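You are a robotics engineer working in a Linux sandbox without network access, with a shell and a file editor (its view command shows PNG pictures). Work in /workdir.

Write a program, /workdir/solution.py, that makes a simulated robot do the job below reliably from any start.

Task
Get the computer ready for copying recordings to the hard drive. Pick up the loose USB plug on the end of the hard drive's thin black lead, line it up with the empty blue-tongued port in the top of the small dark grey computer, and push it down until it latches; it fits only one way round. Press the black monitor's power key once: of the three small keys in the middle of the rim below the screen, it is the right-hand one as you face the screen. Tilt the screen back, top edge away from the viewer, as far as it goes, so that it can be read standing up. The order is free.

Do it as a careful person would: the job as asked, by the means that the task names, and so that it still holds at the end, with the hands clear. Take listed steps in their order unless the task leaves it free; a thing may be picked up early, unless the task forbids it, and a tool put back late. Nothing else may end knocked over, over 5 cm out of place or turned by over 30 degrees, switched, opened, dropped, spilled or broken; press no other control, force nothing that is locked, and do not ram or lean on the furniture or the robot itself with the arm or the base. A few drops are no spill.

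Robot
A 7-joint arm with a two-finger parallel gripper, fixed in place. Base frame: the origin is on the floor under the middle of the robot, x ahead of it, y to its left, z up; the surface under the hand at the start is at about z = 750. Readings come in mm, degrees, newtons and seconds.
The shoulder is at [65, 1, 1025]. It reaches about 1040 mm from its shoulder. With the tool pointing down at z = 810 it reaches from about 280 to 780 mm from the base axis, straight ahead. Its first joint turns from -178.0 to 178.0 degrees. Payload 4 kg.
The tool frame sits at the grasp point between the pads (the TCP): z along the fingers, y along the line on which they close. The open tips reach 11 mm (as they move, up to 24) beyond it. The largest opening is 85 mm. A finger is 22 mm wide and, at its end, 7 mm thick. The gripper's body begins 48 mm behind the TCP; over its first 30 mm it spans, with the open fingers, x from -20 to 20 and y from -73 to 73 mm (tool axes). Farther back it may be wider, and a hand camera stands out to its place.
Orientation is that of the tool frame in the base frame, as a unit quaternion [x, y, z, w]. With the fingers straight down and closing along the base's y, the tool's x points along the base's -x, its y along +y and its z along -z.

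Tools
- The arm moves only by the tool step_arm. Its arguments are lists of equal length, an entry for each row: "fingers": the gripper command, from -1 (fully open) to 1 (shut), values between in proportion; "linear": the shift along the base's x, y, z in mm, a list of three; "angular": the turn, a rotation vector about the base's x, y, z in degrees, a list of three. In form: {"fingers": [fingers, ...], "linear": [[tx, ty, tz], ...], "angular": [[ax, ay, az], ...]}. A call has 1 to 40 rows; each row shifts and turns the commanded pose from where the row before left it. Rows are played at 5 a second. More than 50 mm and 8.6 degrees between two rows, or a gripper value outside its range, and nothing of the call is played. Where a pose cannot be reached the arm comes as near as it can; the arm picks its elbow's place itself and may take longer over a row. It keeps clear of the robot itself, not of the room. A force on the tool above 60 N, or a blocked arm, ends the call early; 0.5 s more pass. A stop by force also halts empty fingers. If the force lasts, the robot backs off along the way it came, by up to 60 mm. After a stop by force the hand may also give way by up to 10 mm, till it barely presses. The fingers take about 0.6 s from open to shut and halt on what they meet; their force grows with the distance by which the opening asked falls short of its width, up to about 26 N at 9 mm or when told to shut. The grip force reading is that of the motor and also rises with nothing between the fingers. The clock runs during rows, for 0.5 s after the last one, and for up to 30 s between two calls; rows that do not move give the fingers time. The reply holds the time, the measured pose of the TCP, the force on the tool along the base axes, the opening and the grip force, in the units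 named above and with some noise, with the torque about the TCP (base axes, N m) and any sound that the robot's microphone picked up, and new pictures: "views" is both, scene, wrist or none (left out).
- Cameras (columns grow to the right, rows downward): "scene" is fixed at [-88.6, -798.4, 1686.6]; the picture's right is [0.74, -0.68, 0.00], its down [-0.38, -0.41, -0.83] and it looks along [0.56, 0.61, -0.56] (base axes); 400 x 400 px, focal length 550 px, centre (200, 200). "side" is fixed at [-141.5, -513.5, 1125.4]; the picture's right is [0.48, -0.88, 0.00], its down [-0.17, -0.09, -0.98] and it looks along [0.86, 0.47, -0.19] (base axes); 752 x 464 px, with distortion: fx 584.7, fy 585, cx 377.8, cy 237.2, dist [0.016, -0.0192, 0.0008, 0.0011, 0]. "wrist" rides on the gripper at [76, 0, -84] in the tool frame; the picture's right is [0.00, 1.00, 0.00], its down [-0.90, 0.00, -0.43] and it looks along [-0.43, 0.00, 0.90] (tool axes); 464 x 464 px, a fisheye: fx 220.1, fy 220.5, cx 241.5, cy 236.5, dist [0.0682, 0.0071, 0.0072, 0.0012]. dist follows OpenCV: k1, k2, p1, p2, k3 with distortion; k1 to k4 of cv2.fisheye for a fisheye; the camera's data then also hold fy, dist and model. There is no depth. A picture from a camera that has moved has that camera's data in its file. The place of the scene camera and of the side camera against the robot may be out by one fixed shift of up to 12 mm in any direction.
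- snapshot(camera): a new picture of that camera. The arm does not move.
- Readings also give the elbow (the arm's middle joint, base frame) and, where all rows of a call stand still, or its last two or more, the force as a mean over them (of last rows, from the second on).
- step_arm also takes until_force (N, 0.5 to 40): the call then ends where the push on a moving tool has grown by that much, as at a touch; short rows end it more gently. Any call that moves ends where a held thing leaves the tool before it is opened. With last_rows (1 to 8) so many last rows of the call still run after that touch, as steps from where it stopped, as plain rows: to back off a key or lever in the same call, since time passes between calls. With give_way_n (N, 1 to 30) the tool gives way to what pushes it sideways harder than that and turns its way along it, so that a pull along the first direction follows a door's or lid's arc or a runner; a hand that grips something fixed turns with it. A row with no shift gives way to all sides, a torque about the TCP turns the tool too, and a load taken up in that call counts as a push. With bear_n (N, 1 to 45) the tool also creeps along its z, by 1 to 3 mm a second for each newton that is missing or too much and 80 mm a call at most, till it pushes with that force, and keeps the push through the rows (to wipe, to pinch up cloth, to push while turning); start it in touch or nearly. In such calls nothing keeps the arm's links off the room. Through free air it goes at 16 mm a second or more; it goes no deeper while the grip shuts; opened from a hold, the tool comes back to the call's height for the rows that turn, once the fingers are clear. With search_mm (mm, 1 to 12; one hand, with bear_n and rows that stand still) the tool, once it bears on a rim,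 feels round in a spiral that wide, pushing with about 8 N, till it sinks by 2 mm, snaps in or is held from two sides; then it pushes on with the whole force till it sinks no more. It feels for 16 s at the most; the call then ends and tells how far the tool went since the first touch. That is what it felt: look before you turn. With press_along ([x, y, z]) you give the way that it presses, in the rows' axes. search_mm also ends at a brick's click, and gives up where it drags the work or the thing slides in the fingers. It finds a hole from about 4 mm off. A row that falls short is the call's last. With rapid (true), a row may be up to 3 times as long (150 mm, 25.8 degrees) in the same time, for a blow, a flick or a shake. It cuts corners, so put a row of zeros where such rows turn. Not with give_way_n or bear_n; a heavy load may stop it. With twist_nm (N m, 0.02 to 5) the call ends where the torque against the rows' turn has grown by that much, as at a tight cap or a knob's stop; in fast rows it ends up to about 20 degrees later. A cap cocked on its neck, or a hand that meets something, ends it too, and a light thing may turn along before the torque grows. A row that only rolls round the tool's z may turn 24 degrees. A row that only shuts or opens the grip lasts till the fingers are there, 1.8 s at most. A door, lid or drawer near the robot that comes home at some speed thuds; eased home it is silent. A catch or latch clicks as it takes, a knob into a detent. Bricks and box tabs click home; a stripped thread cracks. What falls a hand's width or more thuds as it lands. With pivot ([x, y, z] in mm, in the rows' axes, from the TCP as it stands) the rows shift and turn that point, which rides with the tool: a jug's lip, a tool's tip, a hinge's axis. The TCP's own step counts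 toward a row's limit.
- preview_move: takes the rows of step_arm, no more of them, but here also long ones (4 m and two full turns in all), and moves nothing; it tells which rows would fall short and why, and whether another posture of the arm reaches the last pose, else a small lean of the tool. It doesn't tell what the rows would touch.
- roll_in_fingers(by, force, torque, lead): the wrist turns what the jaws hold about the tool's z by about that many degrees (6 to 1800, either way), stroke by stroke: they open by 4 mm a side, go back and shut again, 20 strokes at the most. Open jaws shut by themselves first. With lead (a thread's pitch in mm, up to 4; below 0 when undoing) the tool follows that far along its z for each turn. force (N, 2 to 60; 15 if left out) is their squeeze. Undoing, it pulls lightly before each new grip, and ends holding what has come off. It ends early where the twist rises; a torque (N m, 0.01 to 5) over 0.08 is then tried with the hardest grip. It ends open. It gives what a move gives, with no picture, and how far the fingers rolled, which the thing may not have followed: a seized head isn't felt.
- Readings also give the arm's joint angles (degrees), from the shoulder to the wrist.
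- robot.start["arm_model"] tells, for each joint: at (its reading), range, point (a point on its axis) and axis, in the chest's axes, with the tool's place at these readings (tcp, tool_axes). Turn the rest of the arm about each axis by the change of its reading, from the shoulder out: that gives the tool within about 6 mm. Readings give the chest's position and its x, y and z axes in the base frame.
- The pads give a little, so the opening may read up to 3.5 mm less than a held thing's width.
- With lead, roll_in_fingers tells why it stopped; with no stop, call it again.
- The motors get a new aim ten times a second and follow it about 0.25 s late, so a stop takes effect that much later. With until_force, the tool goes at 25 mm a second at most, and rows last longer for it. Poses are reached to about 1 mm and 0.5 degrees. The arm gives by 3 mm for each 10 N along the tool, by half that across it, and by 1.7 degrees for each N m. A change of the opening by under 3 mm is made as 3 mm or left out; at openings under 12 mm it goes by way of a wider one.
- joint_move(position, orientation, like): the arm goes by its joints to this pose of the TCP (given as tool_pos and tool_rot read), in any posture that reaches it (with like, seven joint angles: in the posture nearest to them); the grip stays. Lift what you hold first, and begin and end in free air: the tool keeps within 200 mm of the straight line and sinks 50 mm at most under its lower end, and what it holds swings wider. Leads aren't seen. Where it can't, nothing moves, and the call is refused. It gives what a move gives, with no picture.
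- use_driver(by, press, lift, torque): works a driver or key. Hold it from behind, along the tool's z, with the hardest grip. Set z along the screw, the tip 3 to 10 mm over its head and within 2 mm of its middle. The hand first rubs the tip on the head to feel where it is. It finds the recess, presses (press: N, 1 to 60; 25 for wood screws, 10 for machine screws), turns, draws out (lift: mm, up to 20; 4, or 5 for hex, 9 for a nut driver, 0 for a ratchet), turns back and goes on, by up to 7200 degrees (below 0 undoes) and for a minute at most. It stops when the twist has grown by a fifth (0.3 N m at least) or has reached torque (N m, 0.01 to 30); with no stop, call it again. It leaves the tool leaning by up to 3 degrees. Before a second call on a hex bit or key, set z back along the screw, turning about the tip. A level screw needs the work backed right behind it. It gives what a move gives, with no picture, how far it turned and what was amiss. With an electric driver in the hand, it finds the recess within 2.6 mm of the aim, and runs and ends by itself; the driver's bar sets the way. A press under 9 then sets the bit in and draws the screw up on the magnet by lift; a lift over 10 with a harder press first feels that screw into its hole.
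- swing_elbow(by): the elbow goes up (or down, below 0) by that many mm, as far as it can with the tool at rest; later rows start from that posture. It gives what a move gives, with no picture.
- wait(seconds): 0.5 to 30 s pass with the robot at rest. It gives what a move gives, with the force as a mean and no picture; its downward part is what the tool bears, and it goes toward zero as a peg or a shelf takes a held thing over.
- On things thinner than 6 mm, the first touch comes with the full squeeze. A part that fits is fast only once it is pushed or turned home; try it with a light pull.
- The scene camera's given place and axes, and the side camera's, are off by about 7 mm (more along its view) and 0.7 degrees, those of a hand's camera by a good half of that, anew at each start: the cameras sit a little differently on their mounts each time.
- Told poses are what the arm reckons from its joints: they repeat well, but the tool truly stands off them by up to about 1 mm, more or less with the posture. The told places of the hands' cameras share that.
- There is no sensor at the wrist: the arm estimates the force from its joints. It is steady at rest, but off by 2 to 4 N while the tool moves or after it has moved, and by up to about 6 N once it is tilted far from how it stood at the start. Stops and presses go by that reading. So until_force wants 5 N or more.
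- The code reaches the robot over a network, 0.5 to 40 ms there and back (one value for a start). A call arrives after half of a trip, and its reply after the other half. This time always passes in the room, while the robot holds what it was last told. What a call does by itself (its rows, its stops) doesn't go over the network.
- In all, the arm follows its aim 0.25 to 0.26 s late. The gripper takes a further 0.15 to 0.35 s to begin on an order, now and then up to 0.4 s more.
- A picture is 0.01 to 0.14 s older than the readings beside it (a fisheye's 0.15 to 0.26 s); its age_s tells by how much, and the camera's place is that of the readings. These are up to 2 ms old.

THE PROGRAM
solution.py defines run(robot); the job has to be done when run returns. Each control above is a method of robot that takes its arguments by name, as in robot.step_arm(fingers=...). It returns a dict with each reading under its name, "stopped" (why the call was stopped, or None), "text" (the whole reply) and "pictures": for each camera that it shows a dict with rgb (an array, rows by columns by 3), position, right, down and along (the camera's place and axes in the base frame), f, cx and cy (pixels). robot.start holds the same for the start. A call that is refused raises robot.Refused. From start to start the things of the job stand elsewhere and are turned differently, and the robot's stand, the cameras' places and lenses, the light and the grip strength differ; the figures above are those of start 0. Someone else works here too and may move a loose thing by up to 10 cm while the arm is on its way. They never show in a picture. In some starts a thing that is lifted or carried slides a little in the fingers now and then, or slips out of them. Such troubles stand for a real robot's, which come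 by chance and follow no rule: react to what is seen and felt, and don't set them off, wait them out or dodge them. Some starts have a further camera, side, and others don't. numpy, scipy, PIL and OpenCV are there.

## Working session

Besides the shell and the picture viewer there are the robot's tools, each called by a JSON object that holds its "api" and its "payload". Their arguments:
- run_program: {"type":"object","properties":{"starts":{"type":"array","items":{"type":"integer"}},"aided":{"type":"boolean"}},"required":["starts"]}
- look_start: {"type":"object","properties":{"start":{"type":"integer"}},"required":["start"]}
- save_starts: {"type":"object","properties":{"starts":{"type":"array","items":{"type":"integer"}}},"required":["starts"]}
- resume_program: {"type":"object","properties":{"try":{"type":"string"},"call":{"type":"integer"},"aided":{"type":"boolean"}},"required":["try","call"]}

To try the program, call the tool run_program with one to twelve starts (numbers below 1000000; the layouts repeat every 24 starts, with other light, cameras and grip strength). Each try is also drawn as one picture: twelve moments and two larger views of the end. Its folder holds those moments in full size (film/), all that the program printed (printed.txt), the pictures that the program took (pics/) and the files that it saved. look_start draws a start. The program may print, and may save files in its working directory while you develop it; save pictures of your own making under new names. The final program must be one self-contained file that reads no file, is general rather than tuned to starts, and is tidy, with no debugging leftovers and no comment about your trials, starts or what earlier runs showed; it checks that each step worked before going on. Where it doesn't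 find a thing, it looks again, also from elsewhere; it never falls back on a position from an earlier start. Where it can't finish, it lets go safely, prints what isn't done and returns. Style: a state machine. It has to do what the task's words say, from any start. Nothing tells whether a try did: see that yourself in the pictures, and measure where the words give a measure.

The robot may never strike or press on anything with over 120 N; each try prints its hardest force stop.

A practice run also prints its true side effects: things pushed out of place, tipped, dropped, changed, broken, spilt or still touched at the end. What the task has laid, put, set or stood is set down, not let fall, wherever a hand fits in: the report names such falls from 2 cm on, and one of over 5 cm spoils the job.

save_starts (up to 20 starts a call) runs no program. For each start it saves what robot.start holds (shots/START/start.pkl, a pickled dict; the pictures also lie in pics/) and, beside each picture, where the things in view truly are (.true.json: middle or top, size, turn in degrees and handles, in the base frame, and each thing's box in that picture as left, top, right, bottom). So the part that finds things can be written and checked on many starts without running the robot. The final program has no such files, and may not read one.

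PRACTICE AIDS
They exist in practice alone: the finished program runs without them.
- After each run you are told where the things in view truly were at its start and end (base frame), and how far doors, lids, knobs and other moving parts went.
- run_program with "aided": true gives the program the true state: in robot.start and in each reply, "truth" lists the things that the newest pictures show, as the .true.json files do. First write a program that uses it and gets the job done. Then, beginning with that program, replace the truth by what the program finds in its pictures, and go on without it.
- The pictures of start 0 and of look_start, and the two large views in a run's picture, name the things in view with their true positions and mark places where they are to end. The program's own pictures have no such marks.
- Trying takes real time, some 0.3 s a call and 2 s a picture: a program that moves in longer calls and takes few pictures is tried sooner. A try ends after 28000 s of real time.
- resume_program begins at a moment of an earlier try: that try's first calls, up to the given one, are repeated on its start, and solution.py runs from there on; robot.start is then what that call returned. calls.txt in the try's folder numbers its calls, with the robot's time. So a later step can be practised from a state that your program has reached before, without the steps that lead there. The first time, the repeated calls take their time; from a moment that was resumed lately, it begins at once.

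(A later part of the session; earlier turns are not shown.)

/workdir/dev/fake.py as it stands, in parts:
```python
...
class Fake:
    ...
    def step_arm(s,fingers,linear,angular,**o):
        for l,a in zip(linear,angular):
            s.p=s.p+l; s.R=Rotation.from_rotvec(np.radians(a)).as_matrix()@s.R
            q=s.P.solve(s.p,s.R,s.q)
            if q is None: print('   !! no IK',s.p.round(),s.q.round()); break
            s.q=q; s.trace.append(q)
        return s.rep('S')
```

View /workdir/view/lamps.png

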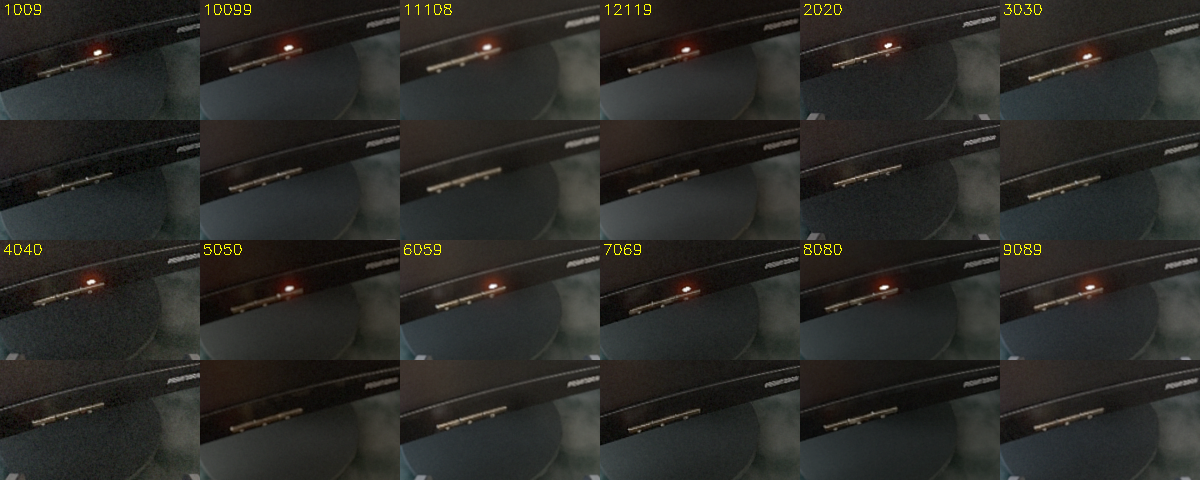

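View /workdir/runs/086_start8080/film.png

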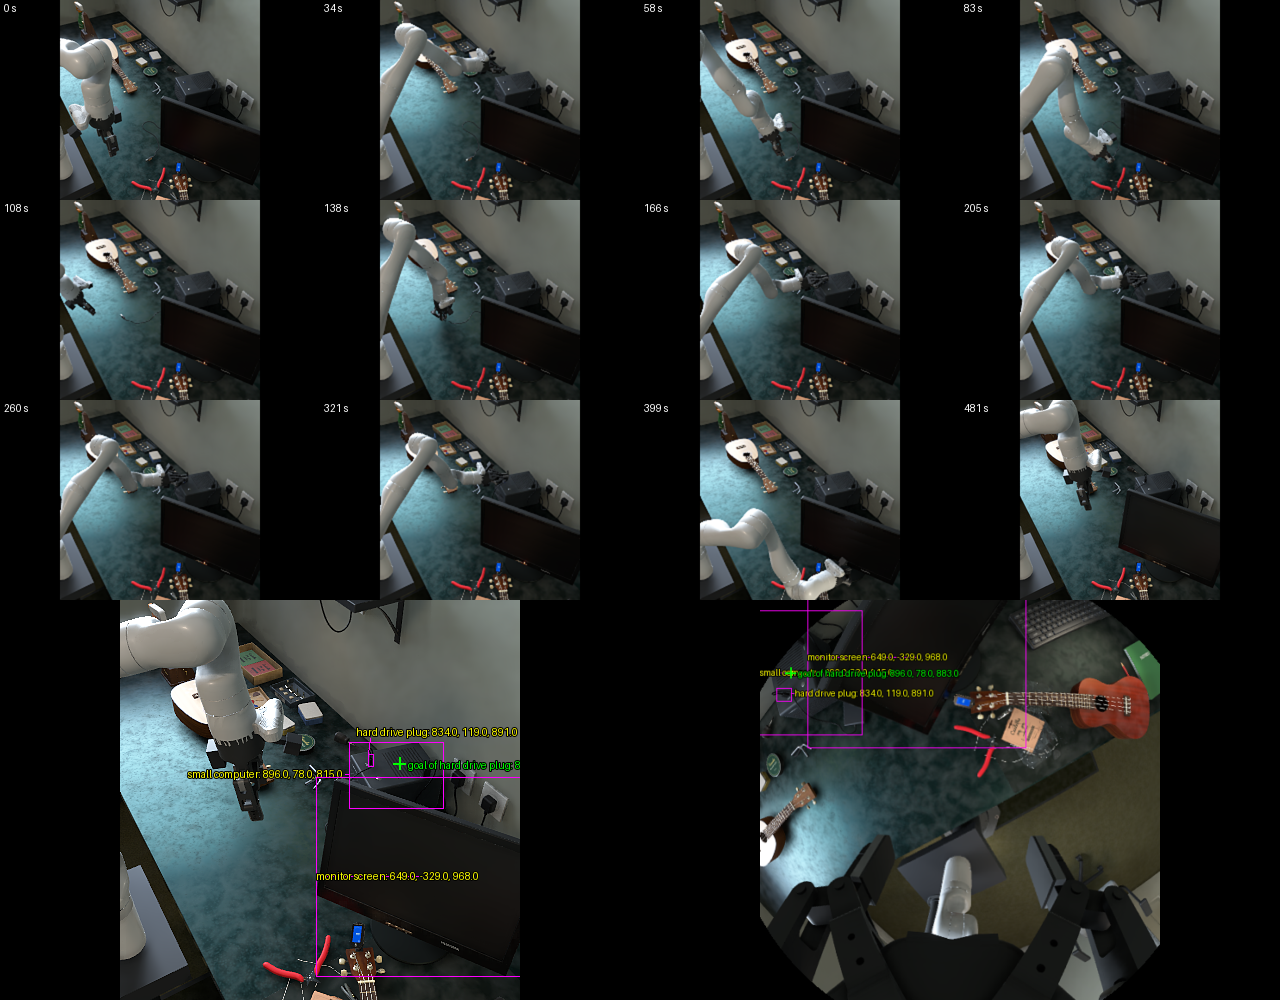

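```bash
cd /workdir; cat dev/sol_dev.py; cat dev/ins.sh dev/nd.sh dev/res.sh; sed -n 1,200p dev/wrap.py
```

```text
import sys; sys.path.insert(0,'/workdir/dev')
from wrap import *
def run(robot): devrun(robot)
#!/bin/bash
# ins.sh RUN.. : insertion summary
for r in "$@"; do L=/workdir/runs/$r/log.txt
echo -n "$r: sweeps $(grep -c '== sweep' $L) drop $(grep -B1 '== push_home' $L | grep nudge | sed 's/.*nudge \(\[[^]]*\]\).*/\1/' | tr -s ' ' | tr '\n' ' ') pushes $(sed -n '/== push_home/,/== let_go/p' $L | grep -c nudge) last $(grep -B1 '== let_go' $L | grep nudge | sed 's/.*nudge //' | tr -s ' ') L $(grep '# label' $L | awk '{printf "%s ",$3}') port $(grep '# find_port' $L | tail -1 | awk '{print $3}') $(grep -o "heard: click.*'" $L | tr '\n' ' ') $(grep '!!' $L | cut -c1-60 | tr '\n' ' ')"; echo; done
#!/bin/bash
grep "==\|nudge\|TRUE\|!!\|plug_stands" /workdir/runs/$1/log.txt | sed 's/  # nudge//' | tr -s ' ' | sed 's/\[ /[/g' | tr '\n' ';' | cut -c1-${2:-3000}; echo
#!/bin/bash
# res.sh RUN CALL : solution.py = plug part only, from that state
cat > /workdir/solution.py <<X
import sys; sys.path.insert(0,'/workdir/dev')
from wrap import *
def run(robot): devrun(robot,only_plug(resumer('$1',$2)))
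X
"""Dev wrapper: runs the job with logging."""
import sys,traceback; sys.path.insert(0,'/workdir/dev')
from har import *
import core
np.set_printoptions(precision=1,suppress=True,linewidth=200)
DRIVE=[]
def fmt(x):
    if isinstance(x,core.Plug): return f'{x.place} {x.yaw:.0f} {"flat" if x.flat else "edge"}'
    return round(float(x),2) if isinstance(x,(float,np.floating)) else x
def devrun(robot,prepare=None):
    spy=Spy(robot); cur=['?']; J=[None]
    core.note=lambda *a: LOG('  #',*map(fmt,a))
    look=core.Arm.look
    def look2(a):
        v=keep(look(a),cur[0],spy); t={x['name']:x for x in a.reply.get('truth',[])}.get('hard drive plug')
        if t: LOG('  # plug',t['centre'],t['foot_top_z'],'in tool',a.axes.T@(t['centre']-a.position),'tilt',t.get('tilt'))
        d={x['name']:x for x in a.reply.get('truth',[])}.get('external hard drive')
        if d: DRIVE.append(d); LOG('  # drive',d['centre'],d['yaw'])
        return v
    core.Arm.look=look2
    for name in 'find_plug find_port find_top label_shows find_lamp plug_stands'.split():
        def w(f,name=name):
            def g(*a,**k):
                r=f(*a,**k); LOG('  #',name,*(map(fmt,r) if isinstance(r,tuple) else [fmt(r)])); return r
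            return g
        setattr(core,name,w(getattr(core,name)))
    job=core.Job(spy); state=prepare(job) if prepare else job.next_part
    try:
        while state:
            cur[0]=state.__name__; LOG('==',cur[0],'call',spy.n)
            with open('states.pkl','ab') as f: pickle.dump((spy.n,cur[0],snap(job)),f)
            try: state=state()
            except (core.Trouble,robot.Refused) as e:
                LOG('!!',cur[0],e); print(cur[0],str(e)[:80]); state=job.recover
        LOG('END',list(job.parts)); print('END',list(job.parts))
        if DRIVE and not job.parts:
            cur[0]='end'
            try: job.arm.travel(*job.overview()); job.arm.look(); LOG('DRIVE',DRIVE[0],DRIVE[-1])
            except Exception as e: LOG('no drive look',e)
    except Exception: LOG('CRASH',traceback.format_exc()); print('CRASH')
def snap(job):
    d={k:v for k,v in vars(job).items() if k not in('robot','arm','parts','desk_view') and not callable(v)}
    d={k:(('Plug',)+tuple(v) if isinstance(v,core.Plug) else v) for k,v in d.items()}
    d['_parts']={k:v[1] for k,v in job.parts.items()}; a=job.arm
    d['_arm']=dict(mount=a.mount,fingers=a.fingers,aim=a.aim); d['_obs']={k:vars(b) for k,b in a.planner.obstacles.items()}
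    return d
def resumer(run,call,*also):
    def prepare(job):
        with open(f'/workdir/runs/{run}/states.pkl','rb') as f:
            found=None
            while True:
                try: n,name,d=pickle.load(f)
                except EOFError: break
                if n==call: found=name,d
        name,d=found
        job.arm.planner=core.Planner(pickle.load(open(f'/workdir/shots/{int(run.split("start")[1])%24}/start.pkl','rb'))) if 'arm_model' not in job.robot.start else job.arm.planner
        for k in list(job.parts):
            if k in d['_parts']: job.parts[k][1]=d['_parts'][k]
            else: del job.parts[k]
        vars(job.arm).update(d['_arm'])
        for k,b in d['_obs'].items(): o=core.Box.__new__(core.Box); vars(o).update(b); job.arm.planner.obstacles[k]=o
        vars(job).update({k:(core.Plug(*v[1:]) if isinstance(v,tuple) and isinstance(v[0],str) else v) for k,v in d.items() if k[0]!='_'})
        if 'edge' in d: job.corner=d['edge']
        job.desk_view=next((v for r in (run,*also) for v in views(r) if v.tag=='choose_spot'),None)
        return getattr(job,name,None)
    return prepare

def inject_drops(job,plan):
    """plan: list of (state name, n-th carry in it, share of the way); each is used once, in order."""
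    plan=list(plan); carry=job.carry; a=job.arm
    def carry2(position,axes,step):
        import inspect
        name=inspect.stack()[1].function
        if plan and plan[0][0]==name and plan[0][1]==len(job.trail):
            share=plan.pop(0)[2]; rv=core.Rotation.from_matrix(axes@a.axes.T).as_rotvec()
            a.go(a.position+share*(position-a.position),core.Rotation.from_rotvec(share*rv).as_matrix()@a.axes,step)
            a.grip(30); a.grip(0); LOG('!! INJECTED drop at',a.position); raise core.Trouble('dropped')
        carry(position,axes,step)
    job.carry=carry2

def only_plug(prepare,peek=True):
    """stop after the plug part (or its first trouble); log the true plug after each state"""
    def p(job):
        first=prepare(job)
        job.recover=lambda: None
        job.finish_part=lambda: None
        job.recover.__name__='stop'; job.finish_part.__name__='done'
        return first
    return p
```

```bash
cd /workdir && cp dev/sol_dev.py solution.py
```

```text
(no output)
```

{"api": "run_program", "payload": {"starts": [8080], "aided": true}}

```text
start 8080: the program ran to its end; ended at 313 s after 176 calls; force stops 0; side effects: none; picture: runs/087_start8080/film.png
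truly, at the start (base frame, mm): hard drive plug middle [442.0, -159.0, 757.0], turned 33.0 degrees; small computer middle [896.0, 78.0, 815.0], turned -103.0 degrees; monitor screen middle [636.0, -334.0, 962.0], turned to 0.0 degrees (shut -15.0, open 4.0)
truly, at the end (base frame, mm): hard drive plug middle [834.0, 119.0, 891.0], turned -103.0 degrees; small computer middle [896.0, 78.0, 815.0], turned -103.0 degrees; monitor screen middle [648.0, -328.0, 968.0], turned to -15.0 degrees (shut -15.0, open 4.0); computer power button middle [818.0, 53.0, 881.0], slid to -0.0 (shut 0.0, open 2.0); hard drive lead middle [750.0, 97.0, 823.0]; video plug middle [938.0, -5.0, 895.0], turned -103.0 degrees; external hard drive middle [714.0, -1.0, 758.0], turned -119.0 degrees; monitor video lead middle [777.0, -123.0, 787.0]; computer plug middle [1018.0, -60.0, 880.0], turned -90.0 degrees; capo lever middle [739.0, 265.0, 755.0], turned to 0.0 degrees (shut 0.0, open -24.0); monitor cord middle [759.0, -159.0, 763.0]; ukulele capo middle [732.0, 292.0, 755.0], turned -90.0 degrees; computer cord middle [998.0, -52.0, 780.0]; monitor plug middle [1018.0, -180.0, 880.0], turned -90.0 degrees; headphones middle [905.0, 300.0, 1377.0], turned -90.0 degrees; spruce ukulele e string tuning peg middle [548.0, 339.0, 765.0], turned to 0.0 degrees (shut 0.0, open 360.0)
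truly, parts that move: monitor screen turns from -15 (shut) to 4 (open) degrees: 0 at the start, -15 to 0.4 on the way, -15 at the end; tuner display turns from -150 (shut) to 150 (open) degrees: -0 at the start, -0 to -0 on the way, -0 at the end; computer power button slides from 0 (shut) to 2 (open) mm: -0 at the start, -0 to -0 on the way, -0 at the end; capo lever turns from 0 (shut) to -24 (open) degrees: 0 at the start, 0 to 0 on the way, 0 at the end; spruce ukulele e string tuning peg turns from 0 (shut) to 360 (open) degrees: 0 at the start, 0 to 0 on the way, 0 at the end; pliers handle turns from 0 (shut) to 62 (open) degrees: -0 at the start, -0 to -0 on the way, -0 at the end; mahogany ukulele c string tuning peg turns from 0 (shut) to 360 (open) degrees: -0 at the start, -0 to -0 on the way, -0 at the end; mahogany ukulele g string tuning peg turns from 0 (shut) to 360 (open) degrees: -0 at the start, -0 to -0 on the way, -0 at the end
END []
```

```bash
cd /workdir && dev/ins.sh 087_start8080; grep -n "== \|# plug" runs/087_start8080/log.txt | sed -n 1,40p | cut -c1-150 | tr '\n' ';' | cut -c1-2500; echo; awk '$1>=86 && $1<=290 {printf "%s:%s ", $1,$2}' runs/086_start8080/calls.txt | cut -c1-2600; python3 - <<'E'
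import cv2,glob,numpy as np
a=cv2.imread('/workdir/runs/086_start8080/pics/091_wrist.png')
p=sorted(glob.glob('/workdir/runs/087_start8080/pics/*_wrist.png')); print([x[-13:-10] for x in p])
b=cv2.imread([x for x in p if 85<=int(x[-13:-10])<=96][0])
t=np.hstack([cv2.resize(i[200:420,130:350],None,fx=2.5,fy=2.5,interpolation=cv2.INTER_CUBIC) for i in (a,b)])
cv2.imwrite('/workdir/view/a.png',np.clip(255*(t/255.)**0.6,0,255).astype(np.uint8))
E
```

```text
087_start8080: sweeps 1 drop [-1. -0.4 -2.4]  pushes 10 last [ -0.6 0.2 -11.7] [ 0.7 -0.4 14.8]  L 0.18  port 0.64 heard: click'  
1:== next_part call 0;2:== survey call 0;7:  # plug [442.0, -159.0, 757.0] [750.0, 765.0] in tool [-627.1  451.6    0.3] tilt 90;10:  # plug [442.0, -159.0, 757.0] [750.0, 765.0] in tool [-497.8  319.6  158. ] tilt 90;13:  # plug [442.0, -159.0, 757.0] [750.0, 765.0] in tool [-422.7  108.   247. ] tilt 90;16:  # plug [442.0, -159.0, 757.0] [750.0, 765.0] in tool [-428.1 -135.8  243. ] tilt 90;20:== next_part call 10;21:== find_port call 10;25:  # plug [442.0, -159.0, 757.0] [750.0, 765.0] in tool [-426.8  197.3  -63.1] tilt 90;33:  # plug [442.0, -159.0, 757.0] [750.0, 765.0] in tool [-178.6  360.6 -299.2] tilt 90;38:== seek_plug call 19;44:  # plug [442.0, -159.0, 757.0] [750.0, 765.0] in tool [-28.1  63.2 158.2] tilt 90;50:  # plug [442.0, -159.0, 757.0] [750.0, 765.0] in tool [  2.    1.  116.2] tilt 90;52:== choose_spot call 27;56:  # plug [442.0, -159.0, 757.0] [750.0, 765.0] in tool [-142.   292.2  181.8] tilt 90;58:== check_lie call 30;59:== shift_plug call 30;65:  # plug [442.0, -159.0, 757.0] [750.0, 765.0] in tool [-5.8 -0.2 70.7] tilt 90;81:  # plug [451.0, 156.0, 757.0] [750.0, 765.0] in tool [-26.9   1.7 110.7] tilt 90;84:== check_lie call 49;88:  # plug [451.0, 156.0, 757.0] [750.0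, 765.0] in tool [107.4  27.1 252.9] tilt 90;90:== view_plug call 52;94:  # plug [451.0, 156.0, 757.0] [750.0, 765.0] in tool [75.4  2.  77.9] tilt 90;97:== roll_plug call 55;106:== bed_plug call 63;110:== bring_plug call 66;117:  # plug [769.0, 67.0, 1011.0] [992.0, 1031.0] in tool [-7.9  0.2 19.8] tilt 43;123:== touch_top call 75;129:== sweep call 78;148:== push_home call 87;169:== let_go call 97;187:  # plug [834.0, 119.0, 891.0] [868.0, 914.0] in tool [-49.5  -2.4  74.8] tilt 0;189:  # plug_stands 0.59;190:== finish_part call 108;191:== next_part call 108;192:== find_key call 108;196:  # plug [834.0, 119.0, 891.0] [868.0, 914.0] in tool [-110.7 -306.2  412. ] tilt 0;199:  # plug [834.0, 119.0, 891.0] [868.0, 914.0] in tool [-275.2 -658.7  212.2] tilt 0;207:  # plug [834.0, 119.0, 891.0] [868.0, 914.0] in tool [ 227.2 -430.7  316.2] tilt 0;209:== feel_rim call 118;

86:175.4 87:176.6 88:177.7 89:178.8 90:179.9 91:181.0 92:182.1 93:183.2 94:184.3 95:185.4 96:186.5 97:187.6 98:188.7 99:189.8 100:190.9 101:192.0 102:193.1 103:194.2 104:195.3 105:196.4 106:197.5 107:198.6 108:199.7 109:200.8 110:201.9 111:203.0 112:204.2 113:205.2 114:206.4 115:207.5 116:208.6 117:209.7 118:210.8 119:211.9 120:213.0 121:215.1 122:216.0 123:221.2 124:222.3 125:223.4 126:224.5 127:225.6 128:226.7 129:227.8 130:228.9 131:230.0 132:231.1 133:232.2 134:233.3 135:234.5 136:235.6 137:236.7 138:237.8 139:238.9 140:240.0 141:241.1 142:242.2 143:243.3 144:244.4 145:245.5 146:246.6 147:247.7 148:248.8 149:249.9 150:251.0 151:252.1 152:253.2 153:254.3 154:255.4 155:256.5 156:257.6 157:258.9 158:260.0 159:261.1 160:262.2 161:263.4 162:264.5 163:265.6 164:267.7 165:268.6 166:274.1 167:275.2 168:276.3 169:277.4 170:278.5 171:279.6 172:280.7 173:281.8 174:282.9 175:284.0 176:285.1 177:286.2 178:287.3 179:288.4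 180:289.5 181:290.6 182:291.7 183:292.8 184:293.9 185:295.1 186:296.1 187:297.2 188:298.4 189:299.5 190:300.6 191:301.7 192:302.8 193:303.9 194:305.0 195:306.1 196:307.2 197:308.3 198:309.4 199:310.5 200:311.6 201:312.7 202:313.8 203:314.9 204:316.0 205:317.1 206:318.2 207:319.3 208:321.4 209:322.3 210:327.3 211:328.4 212:329.5 213:330.6 214:331.7 215:332.8 216:333.9 217:335.0 218:336.1 219:337.2 220:338.3 221:339.4 222:340.5 223:341.6 224:342.7 225:343.8 226:344.9 227:346.1 228:347.1 229:348.2 230:349.4 231:350.5 232:351.6 233:352.7 234:353.8 235:354.9 236:356.0 237:357.1 238:358.2 239:359.3 240:360.4 241:361.5 242:362.6 243:364.5 244:366.2 245:366.9 246:367.9 247:370.2 248:371.3 249:375.0 250:378.6 251:379.8 252:382.0 253:383.1 254:386.4 255:389.1 256:391.9 257:393.0 258:394.1 259:396.9 260:399.3 261:401.4 262:402.7 263:404.0 264:405.3 265:406.6 266:407.9 267:409.2 268:410.5 269:411.8 270:413.1 271:414.4 272:415.7 273:416.8 274:417.9 275:419.0 276:420.1 277:421.6 278:423.9 279:425.0 280:426.6 281:427.4 282:428.9 283:431.8 284:434.1 285:435.4 286:436.5 287:438.0 288:439.5 289:441.0 290:442.6 
['000', '005', '007', '010', '012', '016', '021', '031', '035', '039', '046', '064', '068', '072', '093', '134', '138', '140', '146', '169', '210']
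```

View /workdir/view/a.png

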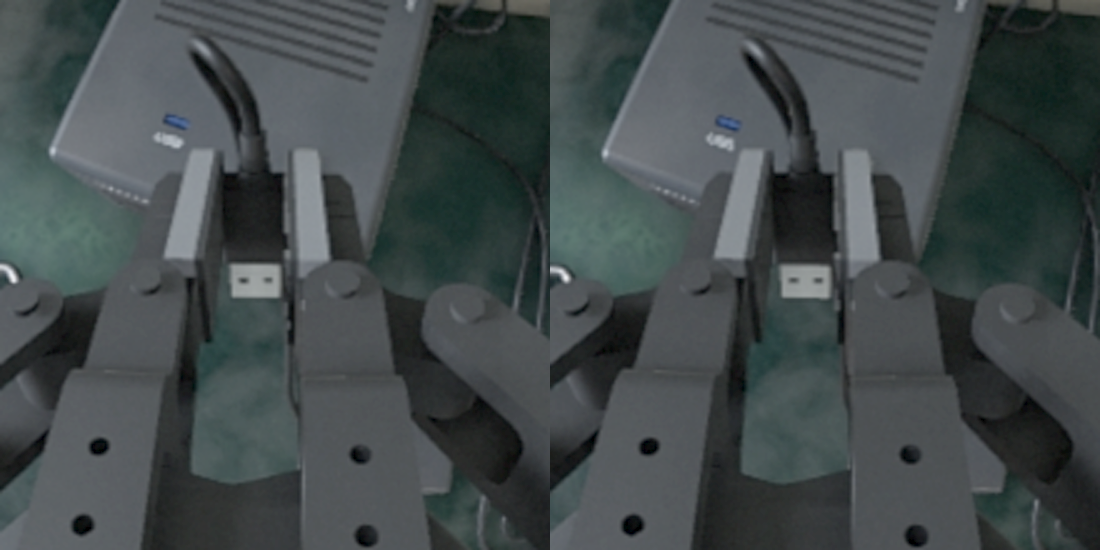

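```bash
cd /workdir && cat > dev/peek.py <<'E'
import numpy as np
from scipy.spatial.transform import Rotation
np.set_printoptions(precision=1,suppress=True)
def run(robot):
    s=robot.start
    r=robot.step_arm(fingers=[1],linear=[[0,0,0]],angular=[[0,0,0]],views="wrist")
    A=Rotation.from_quat(r['tool_rot']).as_matrix(); p=np.array(r['tool_pos'])
    t={x['name']:x for x in r['truth']}
    pl=t.get('hard drive plug')
    print(s['tool_pos'],s['contact_force'],s['opening'],s['finger_force'],'z',A[:,2]*57.3,pl and (pl['centre'],pl['foot_top_z'],pl.get('tilt'),pl['yaw'],A.T@(pl['centre']-p)))
E
cp dev/peek.py solution.py; sed -n '/== touch_top/,/== let_go/p' runs/087_start8080/log.txt | cut -c1-170 | head -50
```

```text
== touch_top call 75
76 step_ 157.9 [824.6, 120.0, 924.1] F [-3.4, 0.1, -2.2] o 15.1 29.2 q [23, 64, 2, 93, -38, -71, 13]   
77 step_ 162.7 [824.0, 120.4, 910.3] F [-2.6, -0.7, 1.6] o 14.8 28.4 q [23, 65, 2, 93, -38, -72, 12] stopped in row 21: the force on the tool changed by as much as was as
  # nudge [ 9.4 -0.4  0.3] [ 1.  -0.6  3.8] 
78 step_ 163.8 [823.9, 120.4, 910.2] F [-4.2, -0.9, 4.2] o 14.8 28.6 q [23, 65, 2, 93, -38, -72, 12]   
  # nudge [ 9.5 -0.5  0.3] [-0.6 -1.2  6.4] 
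== sweep call 78
79 step_ 164.9 [823.8, 120.5, 910.2] F [-2.1, -1.2, 3.8] o 14.8 28.8 q [23, 66, 2, 93, -38, -72, 12]   
  # nudge [ 9.5 -0.4  0.4] [ 1.6 -1.   6. ] 
80 step_ 166.0 [823.2, 120.6, 910.2] F [-0.2, -1.1, 3.6] o 14.8 28.8 q [23, 66, 2, 93, -38, -72, 12]   
  # nudge [ 8.9 -0.5  0.4] [ 3.4 -0.4  5.8] 
81 step_ 167.1 [821.9, 120.9, 910.0] F [0.7, -2.1, 3.2] o 14.8 28.6 q [24, 66, 2, 93, -38, -72, 12]   
  # nudge [ 7.6 -0.5  0.2] [ 4.5 -1.2  5.4] 
82 step_ 168.2 [820.2, 122.4, 910.1] F [0.5, -0.9, 3.1] o 14.8 29.2 q [24, 65, 2, 93, -38, -72, 12]   
  # nudge [5.6 0.6 0.3] [ 4.  -0.1  5.3] 
83 step_ 169.3 [819.7, 122.6, 910.1] F [1.0, -0.5, 1.9] o 14.8 28.7 q [24, 65, 2, 93, -38, -73, 12]   
  # nudge [5.  0.6 0.3] [4.4 0.4 4.1] 
84 step_ 170.4 [818.0, 122.9, 910.3] F [1.2, 0.5, 3.6] o 14.8 28.5 q [24, 65, 2, 94, -38, -73, 11]   
  # nudge [3.3 0.6 0.5] [4.4 1.4 5.8] 
85 step_ 171.5 [815.8, 122.9, 910.0] F [1.5, 0.3, 3.1] o 14.8 29.6 q [24, 65, 2, 94, -38, -73, 11]   
  # nudge [1.2 0.1 0.2] [4.7 1.3 5.3] 
86 step_ 172.6 [815.3, 122.8, 910.1] F [1.9, 0.0, 3.3] o 14.8 29.1 q [24, 65, 2, 94, -38, -73, 11]   
  # nudge [ 0.7 -0.1  0.3] [5.2 1.1 5.5] 
87 step_ 173.7 [813.7, 122.9, 907.5] F [2.2, 0.2, 1.5] o 14.8 28.4 q [24, 65, 2, 94, -38, -73, 11]   
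  # nudge [-1.  -0.4 -2.4] [5.4 1.4 3.7] 
== push_home call 87
88 step_ 174.8 [813.8, 122.8, 906.9] F [-2.9, -0.7, 3.6] o 14.8 28.5 q [24, 65, 2, 94, -38, -73, 11]   
  # nudge [-1.  -0.5 -3.1] [ 0.7 -0.7  5.8] 
89 step_ 175.9 [813.7, 122.8, 906.6] F [-2.6, -0.1, 5.0] o 14.8 29.2 q [24, 66, 2, 94, -38, -73, 11]   
  # nudge [-1.  -0.5 -3.3] [ 0.8 -0.   7.2] 
90 step_ 177.1 [813.9, 123.0, 906.1] F [-3.6, -0.3, 6.0] o 14.8 28.8 q [24, 66, 2, 94, -38, -73, 11]   
  # nudge [-0.8 -0.2 -3.8] [-0.1 -0.4  8.2] 
91 step_ 178.2 [813.9, 123.1, 904.4] F [-3.7, -0.2, 6.6] o 14.8 28.5 q [24, 66, 2, 94, -38, -74, 11]   
  # nudge [-0.7 -0.1 -5.4] [-0.2 -0.4  8.8] 
92 step_ 179.2 [813.8, 123.2, 903.9] F [-4.6, -0.7, 8.5] o 14.8 28.6 q [24, 66, 2, 94, -38, -74, 11]   
  # nudge [-0.8 -0.  -5.8] [-1.  -1.  10.7] 
93 step_ 180.4 [813.6, 123.3, 903.2] F [-4.8, -0.9, 10.2] o 14.8 28.7 q [24, 66, 2, 94, -38, -74, 11]   
  # nudge [-0.9  0.1 -6.5] [-1.1 -1.3 12.4] 
94 step_ 181.5 [813.5, 123.3, 902.7] F [-4.2, -0.3, 12.4] o 14.8 28.4 q [24, 66, 2, 94, -38, -74, 10]   
  # nudge [-0.9  0.1 -6.9] [-0.7 -0.6 14.6] 
95 step_ 182.6 [813.6, 123.4, 902.4] F [-5.1, -0.8, 14.1] o 14.8 28.6 q [24, 67, 2, 94, -38, -75, 10]   
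  # nudge [-0.8  0.3 -7.2] [-1.5 -1.3 16.3] 
96 step_ 183.7 [813.7, 123.4, 901.7] F [-5.8, -0.7, 15.7] o 14.8 28.8 q [24, 67, 2, 94, -38, -75, 10]   
  # nudge [-0.5  0.3 -7.8] [-2.2 -1.3 17.9] 
97 step_ 184.8 [813.6, 123.3, 897.8] F [-2.8, -0.4, 12.6] o 14.8 28.5 q [24, 67, 2, 94, -38, -75, 10]  ['heard: snap'] 
  # nudge [ -0.6   0.2 -11.7] [ 0.7 -0.4 14.8] 
== let_go call 97
```

{"api": "resume_program", "payload": {"try": "086_start8080", "call": 95, "aided": true}}

```text
start 8080: the program ran to its end; ended at 186 s after 1 calls; force stops 0; side effects: usb plug is still touched; usb plug does not stay where it was left; picture: runs/088_start8080/film.png
truly, at the start (base frame, mm): hard drive plug middle [442.0, -159.0, 757.0], turned 33.0 degrees; small computer middle [896.0, 78.0, 815.0], turned -103.0 degrees; monitor screen middle [636.0, -334.0, 962.0], turned to 0.0 degrees (shut -15.0, open 4.0)
truly, at the end (base frame, mm): hard drive plug middle [834.0, 118.0, 903.0], turned -103.0 degrees; small computer middle [896.0, 78.0, 815.0], turned -103.0 degrees; monitor screen middle [636.0, -334.0, 962.0], turned to 0.0 degrees (shut -15.0, open 4.0); computer power button middle [818.0, 53.0, 881.0], slid to -0.0 (shut 0.0, open 2.0); hard drive lead middle [752.0, 100.0, 830.0]; video plug middle [938.0, -5.0, 895.0], turned -103.0 degrees; external hard drive middle [714.0, -1.0, 758.0], turned -119.0 degrees; capo lever middle [739.0, 265.0, 755.0], turned to 0.0 degrees (shut 0.0, open -24.0); ukulele capo middle [732.0, 292.0, 755.0], turned -90.0 degrees; computer plug middle [1018.0, -60.0, 880.0], turned -90.0 degrees; monitor video lead middle [777.0, -123.0, 787.0]; computer cord middle [998.0, -52.0, 780.0]; stubby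 screwdriver middle [925.0, 370.0, 766.0], turned -65.0 degrees; monitor cord middle [758.0, -159.0, 763.0]; wax tin lid middle [785.0, 435.0, 768.0], turned -90.0 degrees; wax tin middle [785.0, 435.0, 760.0], turned -90.0 degrees
truly, parts that move: monitor screen turns from -15 (shut) to 4 (open) degrees: 0 at the start, 0 to 0 on the way, 0 at the end; tuner display turns from -150 (shut) to 150 (open) degrees: -0 at the start, -0 to -0 on the way, -0 at the end; capo lever turns from 0 (shut) to -24 (open) degrees: 0 at the start, 0 to 0 on the way, 0 at the end; pliers handle turns from 0 (shut) to 62 (open) degrees: -0 at the start, -0 to -0 on the way, -0 at the end; mahogany ukulele c string tuning peg turns from 0 (shut) to 360 (open) degrees: -0 at the start, -0 to -0 on the way, -0 at the end; mahogany ukulele g string tuning peg turns from 0 (shut) to 360 (open) degrees: -0 at the start, -0 to -0 on the way, -0 at the end; mahogany ukulele e string tuning peg turns from 0 (shut) to 360 (open) degrees: -0 at the start, -0 to -0 on the way, -0 at the end; nail clipper lever turns from 0 (shut) to 28 (open) degrees: -0 at the start, -0 to -0 on the way, -0 at the end
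[813.6, 123.0, 909.4] [3.6, -1.7, 4.4] 14.8 28.5 z [ 55.8 -13.    1.2] ([834.0, 118.0, 903.0], [880.0, 926.0], 3, -103.0, array([-6.8,  0.3, 21. ]))
```

```bash
cd /workdir && sed -n 72,80p runs/086_start8080/calls.txt | tr '\n' ';'; dev/res.sh 087_start8080 78
```

```text
72 155.5 s joint_move;73 157.0 s step_arm;74 158.1 s step_arm;75 163.3 s step_arm;76 164.4 s step_arm;77 165.5 s step_arm;78 166.6 s step_arm;79 167.7 s step_arm;80 168.8 s step_arm;
```

{"api": "resume_program", "payload": {"try": "086_start8080", "call": 78, "aided": true}}

```text
start 8080: the program ran to its end; ended at 302 s after 110 calls; force stops 0; side effects: none; picture: runs/089_start8080/film.png
truly, at the start (base frame, mm): hard drive plug middle [442.0, -159.0, 757.0], turned 33.0 degrees; small computer middle [896.0, 78.0, 815.0], turned -103.0 degrees; monitor screen middle [636.0, -334.0, 962.0], turned to 0.0 degrees (shut -15.0, open 4.0)
truly, at the end (base frame, mm): hard drive plug middle [833.0, 118.0, 891.0], turned -103.0 degrees; small computer middle [896.0, 78.0, 815.0], turned -103.0 degrees; monitor screen middle [636.0, -334.0, 962.0], turned to 0.0 degrees (shut -15.0, open 4.0); computer power button middle [818.0, 53.0, 881.0], slid to -0.0 (shut 0.0, open 2.0); hard drive lead middle [751.0, 96.0, 824.0]; capo lever middle [739.0, 265.0, 755.0], turned to 0.0 degrees (shut 0.0, open -24.0); video plug middle [938.0, -5.0, 895.0], turned -103.0 degrees; external hard drive middle [714.0, -1.0, 758.0], turned -119.0 degrees; ukulele capo middle [732.0, 292.0, 755.0], turned -90.0 degrees; monitor video lead middle [777.0, -123.0, 787.0]; computer plug middle [1018.0, -60.0, 880.0], turned -90.0 degrees; stubby screwdriver middle [925.0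, 370.0, 766.0], turned -65.0 degrees; monitor cord middle [758.0, -159.0, 763.0]; computer cord middle [998.0, -52.0, 780.0]; wax tin lid middle [785.0, 435.0, 768.0], turned -90.0 degrees; wax tin middle [785.0, 435.0, 760.0], turned -90.0 degrees
truly, parts that move: monitor screen turns from -15 (shut) to 4 (open) degrees: 0 at the start, 0 to 0 on the way, 0 at the end; tuner display turns from -150 (shut) to 150 (open) degrees: -0 at the start, -0 to -0 on the way, -0 at the end; capo lever turns from 0 (shut) to -24 (open) degrees: 0 at the start, 0 to 0 on the way, 0 at the end; pliers handle turns from 0 (shut) to 62 (open) degrees: -0 at the start, -0 to -0 on the way, -0 at the end; mahogany ukulele c string tuning peg turns from 0 (shut) to 360 (open) degrees: -0 at the start, -0 to -0 on the way, -0 at the end; mahogany ukulele g string tuning peg turns from 0 (shut) to 360 (open) degrees: -0 at the start, -0 to -0 on the way, -0 at the end; mahogany ukulele e string tuning peg turns from 0 (shut) to 360 (open) degrees: -0 at the start, -0 to -0 on the way, -0 at the end; nail clipper lever turns from 0 (shut) to 28 (open) degrees: -0 at the start, -0 to -0 on the way, -0 at the end
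END ['the plug is not latched in its port', 'the power key is not pressed', 'the screen is not tilted back']
```

```bash
cd /workdir && dev/nd.sh 089_start8080 4000
```

```text
== sweep call 0; [7.4 -0.2 0.2] [7.2 -2. 4. ] ;== push_home call 1; [7.5 -0.2 0.3] [1.5 -2.5 6.8] ; [7.6 -0.1 0.2] [-0. -1.7 8.9] ; [7.9 -0.1 0.3] [-0.5 -1.9 9.7] ; [8.1 -0.1 0.2] [0.1 -0.9 10.5] ; [8.1 -0.2 0.2] [5.9 0.5 8.3] ; [8.1 -0.2 0.2] [2.8 -0.4 8.7] ; [8.2 -0.3 0.2] [6. 0.9 7.2] ; [7.9 -0.5 0.2] [7.9 1. 6.8] ; [7.9 -0.4 0.3] [6.5 -0.1 8.1] ; [7.8 -0.5 0.2] [8.5 0. 7.7] ; [7.4 -0.9 0.2] [8.8 0.5 7.9] ; [7.3 -1. 0.2] [8.5 0.4 7.9] ; [6.3 -1. 0.2] [9.7 -0. 7.8] ; [5.5 -1.3 0.1] [10.1 -0. 6.8] ; [3.8 -1.5 0.2] [10.2 0.6 8.7] ; [2.1 -1.6 0.1] [8.7 -0.2 7.6] ; [0.4 -1.9 0.1] [8.9 -0.1 8.5] ; [0.3 -1.9 -0. ] [2.9 -1.5 10.9] ; [1. -1.6 -0.1] [-0.9 -2.3 11.6] ; [1. -1.7 -0.1] [5.1 0.5 9. ] ; [1.2 -1.7 -0.2] [-1.5 -2.2 11.6] ; [1.3 -1.7 -0.2] [0.5 0. 11.2] ; [1.1 -1.9 -0.1] [1.7 -0.1 12.2] -2.0; [1.3 -1.7 -0. ] [-1.7 1. 12.6] -2.0; [1.6 -1.8 0.2] [-0.2 -0.6 12.1] -2.0; [1.5 -1.9 0.4] [1.3 -0.8 12.5] -2.0; [1.4 -1.8 0.2] [1.6 -1.5 10.7] -2.0; [1.4 -2.2 0.3] [-0.5 -0.3 10.5] 2.0; [1.6 -2. 0.1] [1.1 0.2 10.6] 2.0; [1.7 -2.1 0.1] [-1.8 2.5 11.4] 2.0; [1.8 -2. 0.1] [-0.2 0.1 11.3] 2.0; [2. -2. 0.1] [-1.9 1.4 10.6] 2.0; [2. -1.9 -0. ] [-1.1 1.8 9.8] 2.0; [1.7 -2. 0.2] [1.4 -0.9 9.5] 2.0; [1.7 -2.1 0. ] [1.9 0.7 11.3] 2.0; [1.9 -1.9 0.3] [1.2 -0.6 12.1] 2.0; [1.8 -1.9 0.1] [-1.4 0.9 11.3] 2.0;== lift_tip call 38; [1.8 -1.9 0.1] [-0.4 1. 9. ] ; [1.8 -1.9 0.1] [2.9 1.6 5.8] ; [1.8 -1.8 0.2] [0.6 0.6 4. ] ; [1.8 -1.9 0.1] [1.5 1.2 2. ] ; [2.7 -1.3 2.3] [1.2 0.7 0.8] ; [2.6 -1.1 12.2] [1.2 0.3 0.9] ;== touch_top call 44; [14.2 1.2 0.1] [0.7 -1.7 0.9] ; [14.2 1.3 -0. ] [-0.5 -2.3 4.2] ;== sweep call 47; [14.2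 1.2 0.1] [1.5 -2.1 3.8] ; [13. 0.9 0. ] [2. -2.4 3.3] ; [11.7 0.8 -0.1] [2.8 -2.2 3.8] ; [10.9 1.2 0. ] [2.9 -2.4 3.9] ; [9.2 0.9 -0. ] [3. -1.4 4.2] ; [7.8 1. -0.3] [3.8 -1.9 3.8] ; [6.5 0.9 -0.1] [4.1 -1.3 5.1] ; [5.3 1.1 -0.2] [3.6 -1.7 4.5] ; [3.4 0.8 -0.2] [4.1 -1.7 4.6] ; [2.7 1. -0.2] [3.7 -1.8 5.1] ; [1.4 1.1 -0.2] [3.8 -1.5 4.4] ; [-0.5 0.9 -0.1] [3.3 -1.5 4.7] ; [-1.6 0.8 -0.1] [3.7 -2.4 5.7] ; [-2.8 0.9 -0.2] [3.9 -1.6 5.9] ; [-4. 0.9 -0.1] [3.4 -1.3 5.3] ; [-5.2 0.8 -0.1] [3.5 -1.1 4.7] ; [-6.9 1.1 -0. ] [2.5 -2.1 6.2] ; [-8.3 1.1 -0.2] [3.3 -2.1 5.7] ; [-9.9 1.2 -0.1] [2.7 -2.4 6.8] ; [-11.2 1.5 -0.2] [4. -1.7 6.1] ; [-14.1 1.1 -0.2] [2.8 -1.3 4.4] ; [-14.3 1.1 -0.2] [4.5 -1. 3.6] ;== lift_tip call 69; [-14.5 1.2 -0.2] [1.5 -0.9 2.3] ; [-14.8 1.1 0.2] [1.2 -0.7 -0.7] ; [-13.7 1. 10.4] [1.5 -0.8 0.7] ;== touch_top call 72; [14.4 -1. -0.2] [1. -0.6 -0.5] ; [14.2 -0.9 -0.3] [0.8 -0.6 2.5] ;== sweep call 75; [14.2 -0.9 -0.3] [2.8 -0.4 2.2] ; [13.3 -1.2 -0.1] [4.3 -1.6 2.4] ; [12.1 -1.2 -0.1] [4.9 -1.8 2.5] ; [9.9 -1.4 -0.2] [3.9 -2.4 2.9] ; [9.4 -1.2 -0.2] [4.8 -3. 3.4] ; [7.8 -1.3 -0.3] [4.9 -1.6 3.6] ; [6.7 -1.4 -0.2] [4.8 -1.3 4.3] ; [5.2 -1.4 -0. ] [5.3 -0.1 4.3] ; [3.6 -1.5 -0.2] [4.4 -0.5 3.6] ; [1.9 -1.4 -0.1] [4.5 -0.7 3.9] ; [1.5 -1.1 -0.1] [4.3 0.1 3.3] ; [-0.2 -1.2 -0.2] [4.1 -0.1 5.4] ; [-1.6 -1.1 -3.2] [5.1 0.1 1.9] ;== push_home call 88; [-1.4 -1. -3.7] [-0.7 -1.8 5.5] ; [-1.5 -0.8 -3.8] [-0.1 -0.9 6.4] ; [-1.6 -0.7 -6. ] [0.3 -1.4 7.4] ; [-1.6 -0.7 -6.1] [0.8 -0.6 8.7] ; [-1.3 -0.6 -6.8] [-2.8 -1.1 10.9] ; [-1.4 -0.5 -7.1] [-1.5 -0.9 12.3] ; [-1.4 -0.7 -7.1] [-0.1 -0.5 13.1] ; [-1.1 -0.6 -8. ] [-0.6 -0.9 14.8] ; [-1.1 -0.5 -8.3] [-0.2 -0.3 16.5] ; [-1. -0.5 -12. ] [-0.7 0.1 15.7] ;== let_go call 98; [-1. -0.5 -12. ] [0.2 0.5 13.7] ; [-1. -0.5 -12.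 ] [1.8 0.9 10.5] ; [-1. -0.5 -12. ] [2.7 1.3 8.7] ; [-1.1 -0.6 -12.1] [0.3 0.7 7. ] ; [-1.2 -0.6 -12.1] [1.1 0.9 5.1] ; [-1.6 -0.7 -12.4] [2.2 1.9 2.7] ; [-1.5 -0.7 -12.3] [1.6 0.7 -2. ] ; # plug_stands 0.65;== done call 110;
```

```bash
cd /workdir
sed -n 119,124p runs/086_start8080/calls.txt | tr '\n' ';'; echo; cat > dev/sw.py <<'E'
"""each sweep of the logged runs: drags, last offsets, and whether the push that followed latched"""
import sys,glob,re,numpy as np
for r in sys.argv[1:]:
  for d in sorted(glob.glob(f'/workdir/runs/{r}*')):
    try: L=open(d+'/log.txt').read().split('\n')
    except: continue
    cur=None; S=[]
    for l in L:
        if l.startswith('=='):
            n=l.split()[1]; S.append([n,[]])
        elif '# nudge' in l and S:
            v=[float(x) for x in re.findall(r'-?\d+\.\d*',l)]; S[-1][1].append(v[:6])
    for i,(n,v) in enumerate(S):
        if n=='sweep' and v:
            v=np.array(v); nx=[s[0] for s in S[i+1:i+3]]
            top=S[i-1][1][-1][2] if S[i-1][1] else np.nan
            print(d.split('/')[-1][:3],d.split('start')[1].rjust(4),'drag',' '.join(f'{x:.0f}' for x in v[:,3]).ljust(36),'N%.0f'%np.median(v[:,5]),'at %5.1f dz %4.1f dx2 %.1f'%(v[-1,0],v[-1,2]-top,v[max(len(v)-3,0),0]-v[-1,0]),'OK' if nx[-1]=='let_go' else '/'.join(nx), len(S[i+1][1]))
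E
python3 dev/sw.py 068 071 076 08[0-47]
```

```text
119 211.9 s step_arm;120 213.0 s step_arm;121 215.1 s step_arm;122 216.0 s step_arm;123 221.2 s step_arm;124 222.3 s step_arm;
068  210 drag 2 2 1 1                              N5 at   5.1 dz -2.3 dx2 3.7 OK 25
071  242 drag 4 3 3 3 5 4                          N3 at   2.8 dz -2.9 dx2 3.0 OK 10
071  243 drag 0 1 2 2 2 3                          N2 at   2.7 dz -2.9 dx2 3.4 OK 9
071  249 drag 2 2 3 4 4 5 3 3                      N2 at  -1.8 dz -2.8 dx2 4.1 OK 10
071  252 drag -0 1 0 -1 1 0 1 1 4                  N3 at  -0.3 dz -2.8 dx2 2.0 OK 9
071  255 drag 4 4 4 4 6 5 7                        N2 at   1.5 dz -2.8 dx2 3.1 OK 9
071  256 drag 3 3 2 3 4 4 4 4                      N3 at  -0.4 dz -2.7 dx2 3.5 OK 10
071  257 drag 2 2 2 3 3 7                          N3 at   3.2 dz -2.9 dx2 1.9 OK 16
071  258 drag 1 3 3 3 3 4                          N3 at   1.8 dz -2.4 dx2 3.9 OK 10
071  262 drag 3 2 4 2 4 4 4 3                      N3 at  -0.8 dz -2.6 dx2 4.4 OK 8
071  263 drag 2 2 3 2 2 3 3 2                      N3 at  -1.3 dz -2.9 dx2 3.9 OK 10
071  282 drag 1 1 3 3 3 3 3 2                      N4 at  -0.5 dz -2.9 dx2 3.5 OK 17
076  261 drag 0 1 1 2 2 4                          N4 at   2.8 dz -3.0 dx2 2.9 OK 10
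080    0 drag 0 -0 0 0 1 2 2                       N2 at   1.4 dz -3.9 dx2 4.0 push_home/grip_higher 17
081    1 drag 2 3 7 8 7 7 6 7 7 7 7 6 5 5 5 5      N3 at -12.5 dz  0.0 dx2 3.5 lift_tip/touch_top 2
081    1 drag 2 3 1 1 1 2 1 -1 -0 0 -0 -1 -0 -0 -0 -2 -1 -1 -0 -1 -1 -0 N2 at -19.0 dz -3.1 dx2 2.8 lift_tip/touch_top 2
081    1 drag 1 2 2                                N2 at  10.6 dz -2.2 dx2 2.7 push_home/grip_higher 20
081    4 drag 2 3 4 0 1 1 -0 1 1 1 1               N2 at  -5.9 dz -3.7 dx2 3.2 OK 22
081    5 drag 4 4 4 3                              N2 at   4.4 dz -3.8 dx2 4.2 OK 23
081    6 drag 1                                    N3 at   8.6 dz -1.2 dx2 0.0 OK 34
081    7 drag 4 7                                  N4 at  10.7 dz  0.1 dx2 0.0 push_home/stop 47
082    1 drag 2 3 4 7                              N2 at   7.5 dz -1.0 dx2 0.5 OK 33
083    7 drag 4 8                                  N3 at  10.6 dz  0.2 dx2 0.1 push_home/lift_tip 52
083    7 drag 1 2 2                                N3 at  10.6 dz -3.2 dx2 3.0 push_home/lift_tip 36
083    7 drag 2 3 4 4 4 3 2 3 4 3 4 3 4 4 4 4 4 4 5 4 4 4 N5 at -17.0 dz  0.5 dx2 3.1 lift_tip/touch_top 3
084  288 drag 2 3 4 4                              N1 at   4.3 dz -3.1 dx2 3.8 OK 12
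084  289 drag 0 1 1 2 2 2 2 3 0 2 1 2 2 3 5 4      N4 at -11.5 dz -0.3 dx2 2.7 lift_tip/touch_top 3
084  289 drag -1 0 1 0 2 4 1 3 1 3                 N4 at   0.7 dz -2.7 dx2 3.5 OK 12
084  292 drag 1 2 3 3 3 1 2 2 2                    N3 at  -1.9 dz -2.3 dx2 4.2 OK 11
084  293 drag 2 2 3 3 2 3 2 1                      N4 at  -1.3 dz -2.6 dx2 4.1 OK 10
084  294 drag 1 2 3 4 4 4 5 5                      N3 at  -0.2 dz -2.7 dx2 2.8 OK 11
084  295 drag 2 3 4 7                              N2 at   5.7 dz -3.3 dx2 2.9 OK 15
084  296 drag 1 3 2 1 3 3 1 2                      N2 at  -0.9 dz -2.9 dx2 3.8 OK 11
084  298 drag 3 5 5 3 4 3 4                        N2 at   0.4 dz -3.0 dx2 4.0 OK 12
084  299 drag 3 4 5 5 5 0                          N5 at   1.2 dz -2.9 dx2 4.5 OK 11
084  301 drag 2 2 3 1                              N4 at   4.0 dz -3.1 dx2 4.2 OK 12
084  302 drag 2 2 3 2 2 2 -1                       N4 at  -0.7 dz -3.1 dx2 4.3 OK 12
084  308 drag 2 2 2 2 2 3 3 2                      N2 at  -1.1 dz -2.6 dx2 4.3 OK 12
087 8080 drag 2 3 4 4 4 4 5 5 5                    N5 at  -1.0 dz -2.7 dx2 2.2 OK 10
```

```bash
cd /workdir && dev/res.sh 089_start8080 44; sed -n 1,60p dev/har.py | grep -n "def \|class " 
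```

```text
5:def LOG(*a):
7:class Spy:
8:    def __init__(s,r): s.r=r; s.start=r.start; s.Refused=r.Refused; s.n=0; s.last=r.start; s.T={t['name']:t for t in r.start.get('truth',[])}
9:    def __getattr__(s,k):
11:        def g(**a):
22:def keep(v,tag,spy=None):
25:def views(run):
38:def truth_of(run):
```

{"api": "resume_program", "payload": {"try": "086_start8080", "call": 121, "aided": true}}

```text
start 8080: the program ran to its end; ended at 302 s after 68 calls; force stops 0; side effects: none; picture: runs/090_start8080/film.png
truly, at the start (base frame, mm): hard drive plug middle [442.0, -159.0, 757.0], turned 33.0 degrees; small computer middle [896.0, 78.0, 815.0], turned -103.0 degrees; monitor screen middle [636.0, -334.0, 962.0], turned to 0.0 degrees (shut -15.0, open 4.0)
truly, at the end (base frame, mm): hard drive plug middle [833.0, 119.0, 891.0], turned -103.0 degrees; small computer middle [896.0, 78.0, 815.0], turned -103.0 degrees; monitor screen middle [636.0, -334.0, 962.0], turned to 0.0 degrees (shut -15.0, open 4.0); computer power button middle [818.0, 53.0, 881.0], slid to -0.0 (shut 0.0, open 2.0); hard drive lead middle [750.0, 96.0, 824.0]; capo lever middle [739.0, 265.0, 755.0], turned to 0.0 degrees (shut 0.0, open -24.0); external hard drive middle [714.0, -1.0, 758.0], turned -119.0 degrees; video plug middle [938.0, -5.0, 895.0], turned -103.0 degrees; ukulele capo middle [732.0, 292.0, 755.0], turned -90.0 degrees; monitor video lead middle [777.0, -123.0, 787.0]; computer plug middle [1018.0, -60.0, 880.0], turned -90.0 degrees; monitor cord middle [758.0, -159.0, 763.0]; stubby screwdriver middle [925.0, 370.0, 766.0], turned -65.0 degrees; computer cord middle [998.0, -52.0, 780.0]; wax tin lid middle [785.0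, 435.0, 768.0], turned -90.0 degrees; monitor plug middle [1018.0, -180.0, 880.0], turned -90.0 degrees
truly, parts that move: monitor screen turns from -15 (shut) to 4 (open) degrees: 0 at the start, 0 to 0 on the way, 0 at the end; computer power button slides from 0 (shut) to 2 (open) mm: -0 at the start, -0 to -0 on the way, -0 at the end; capo lever turns from 0 (shut) to -24 (open) degrees: 0 at the start, 0 to 0 on the way, 0 at the end
END ['the plug is not latched in its port', 'the power key is not pressed', 'the screen is not tilted back']
```

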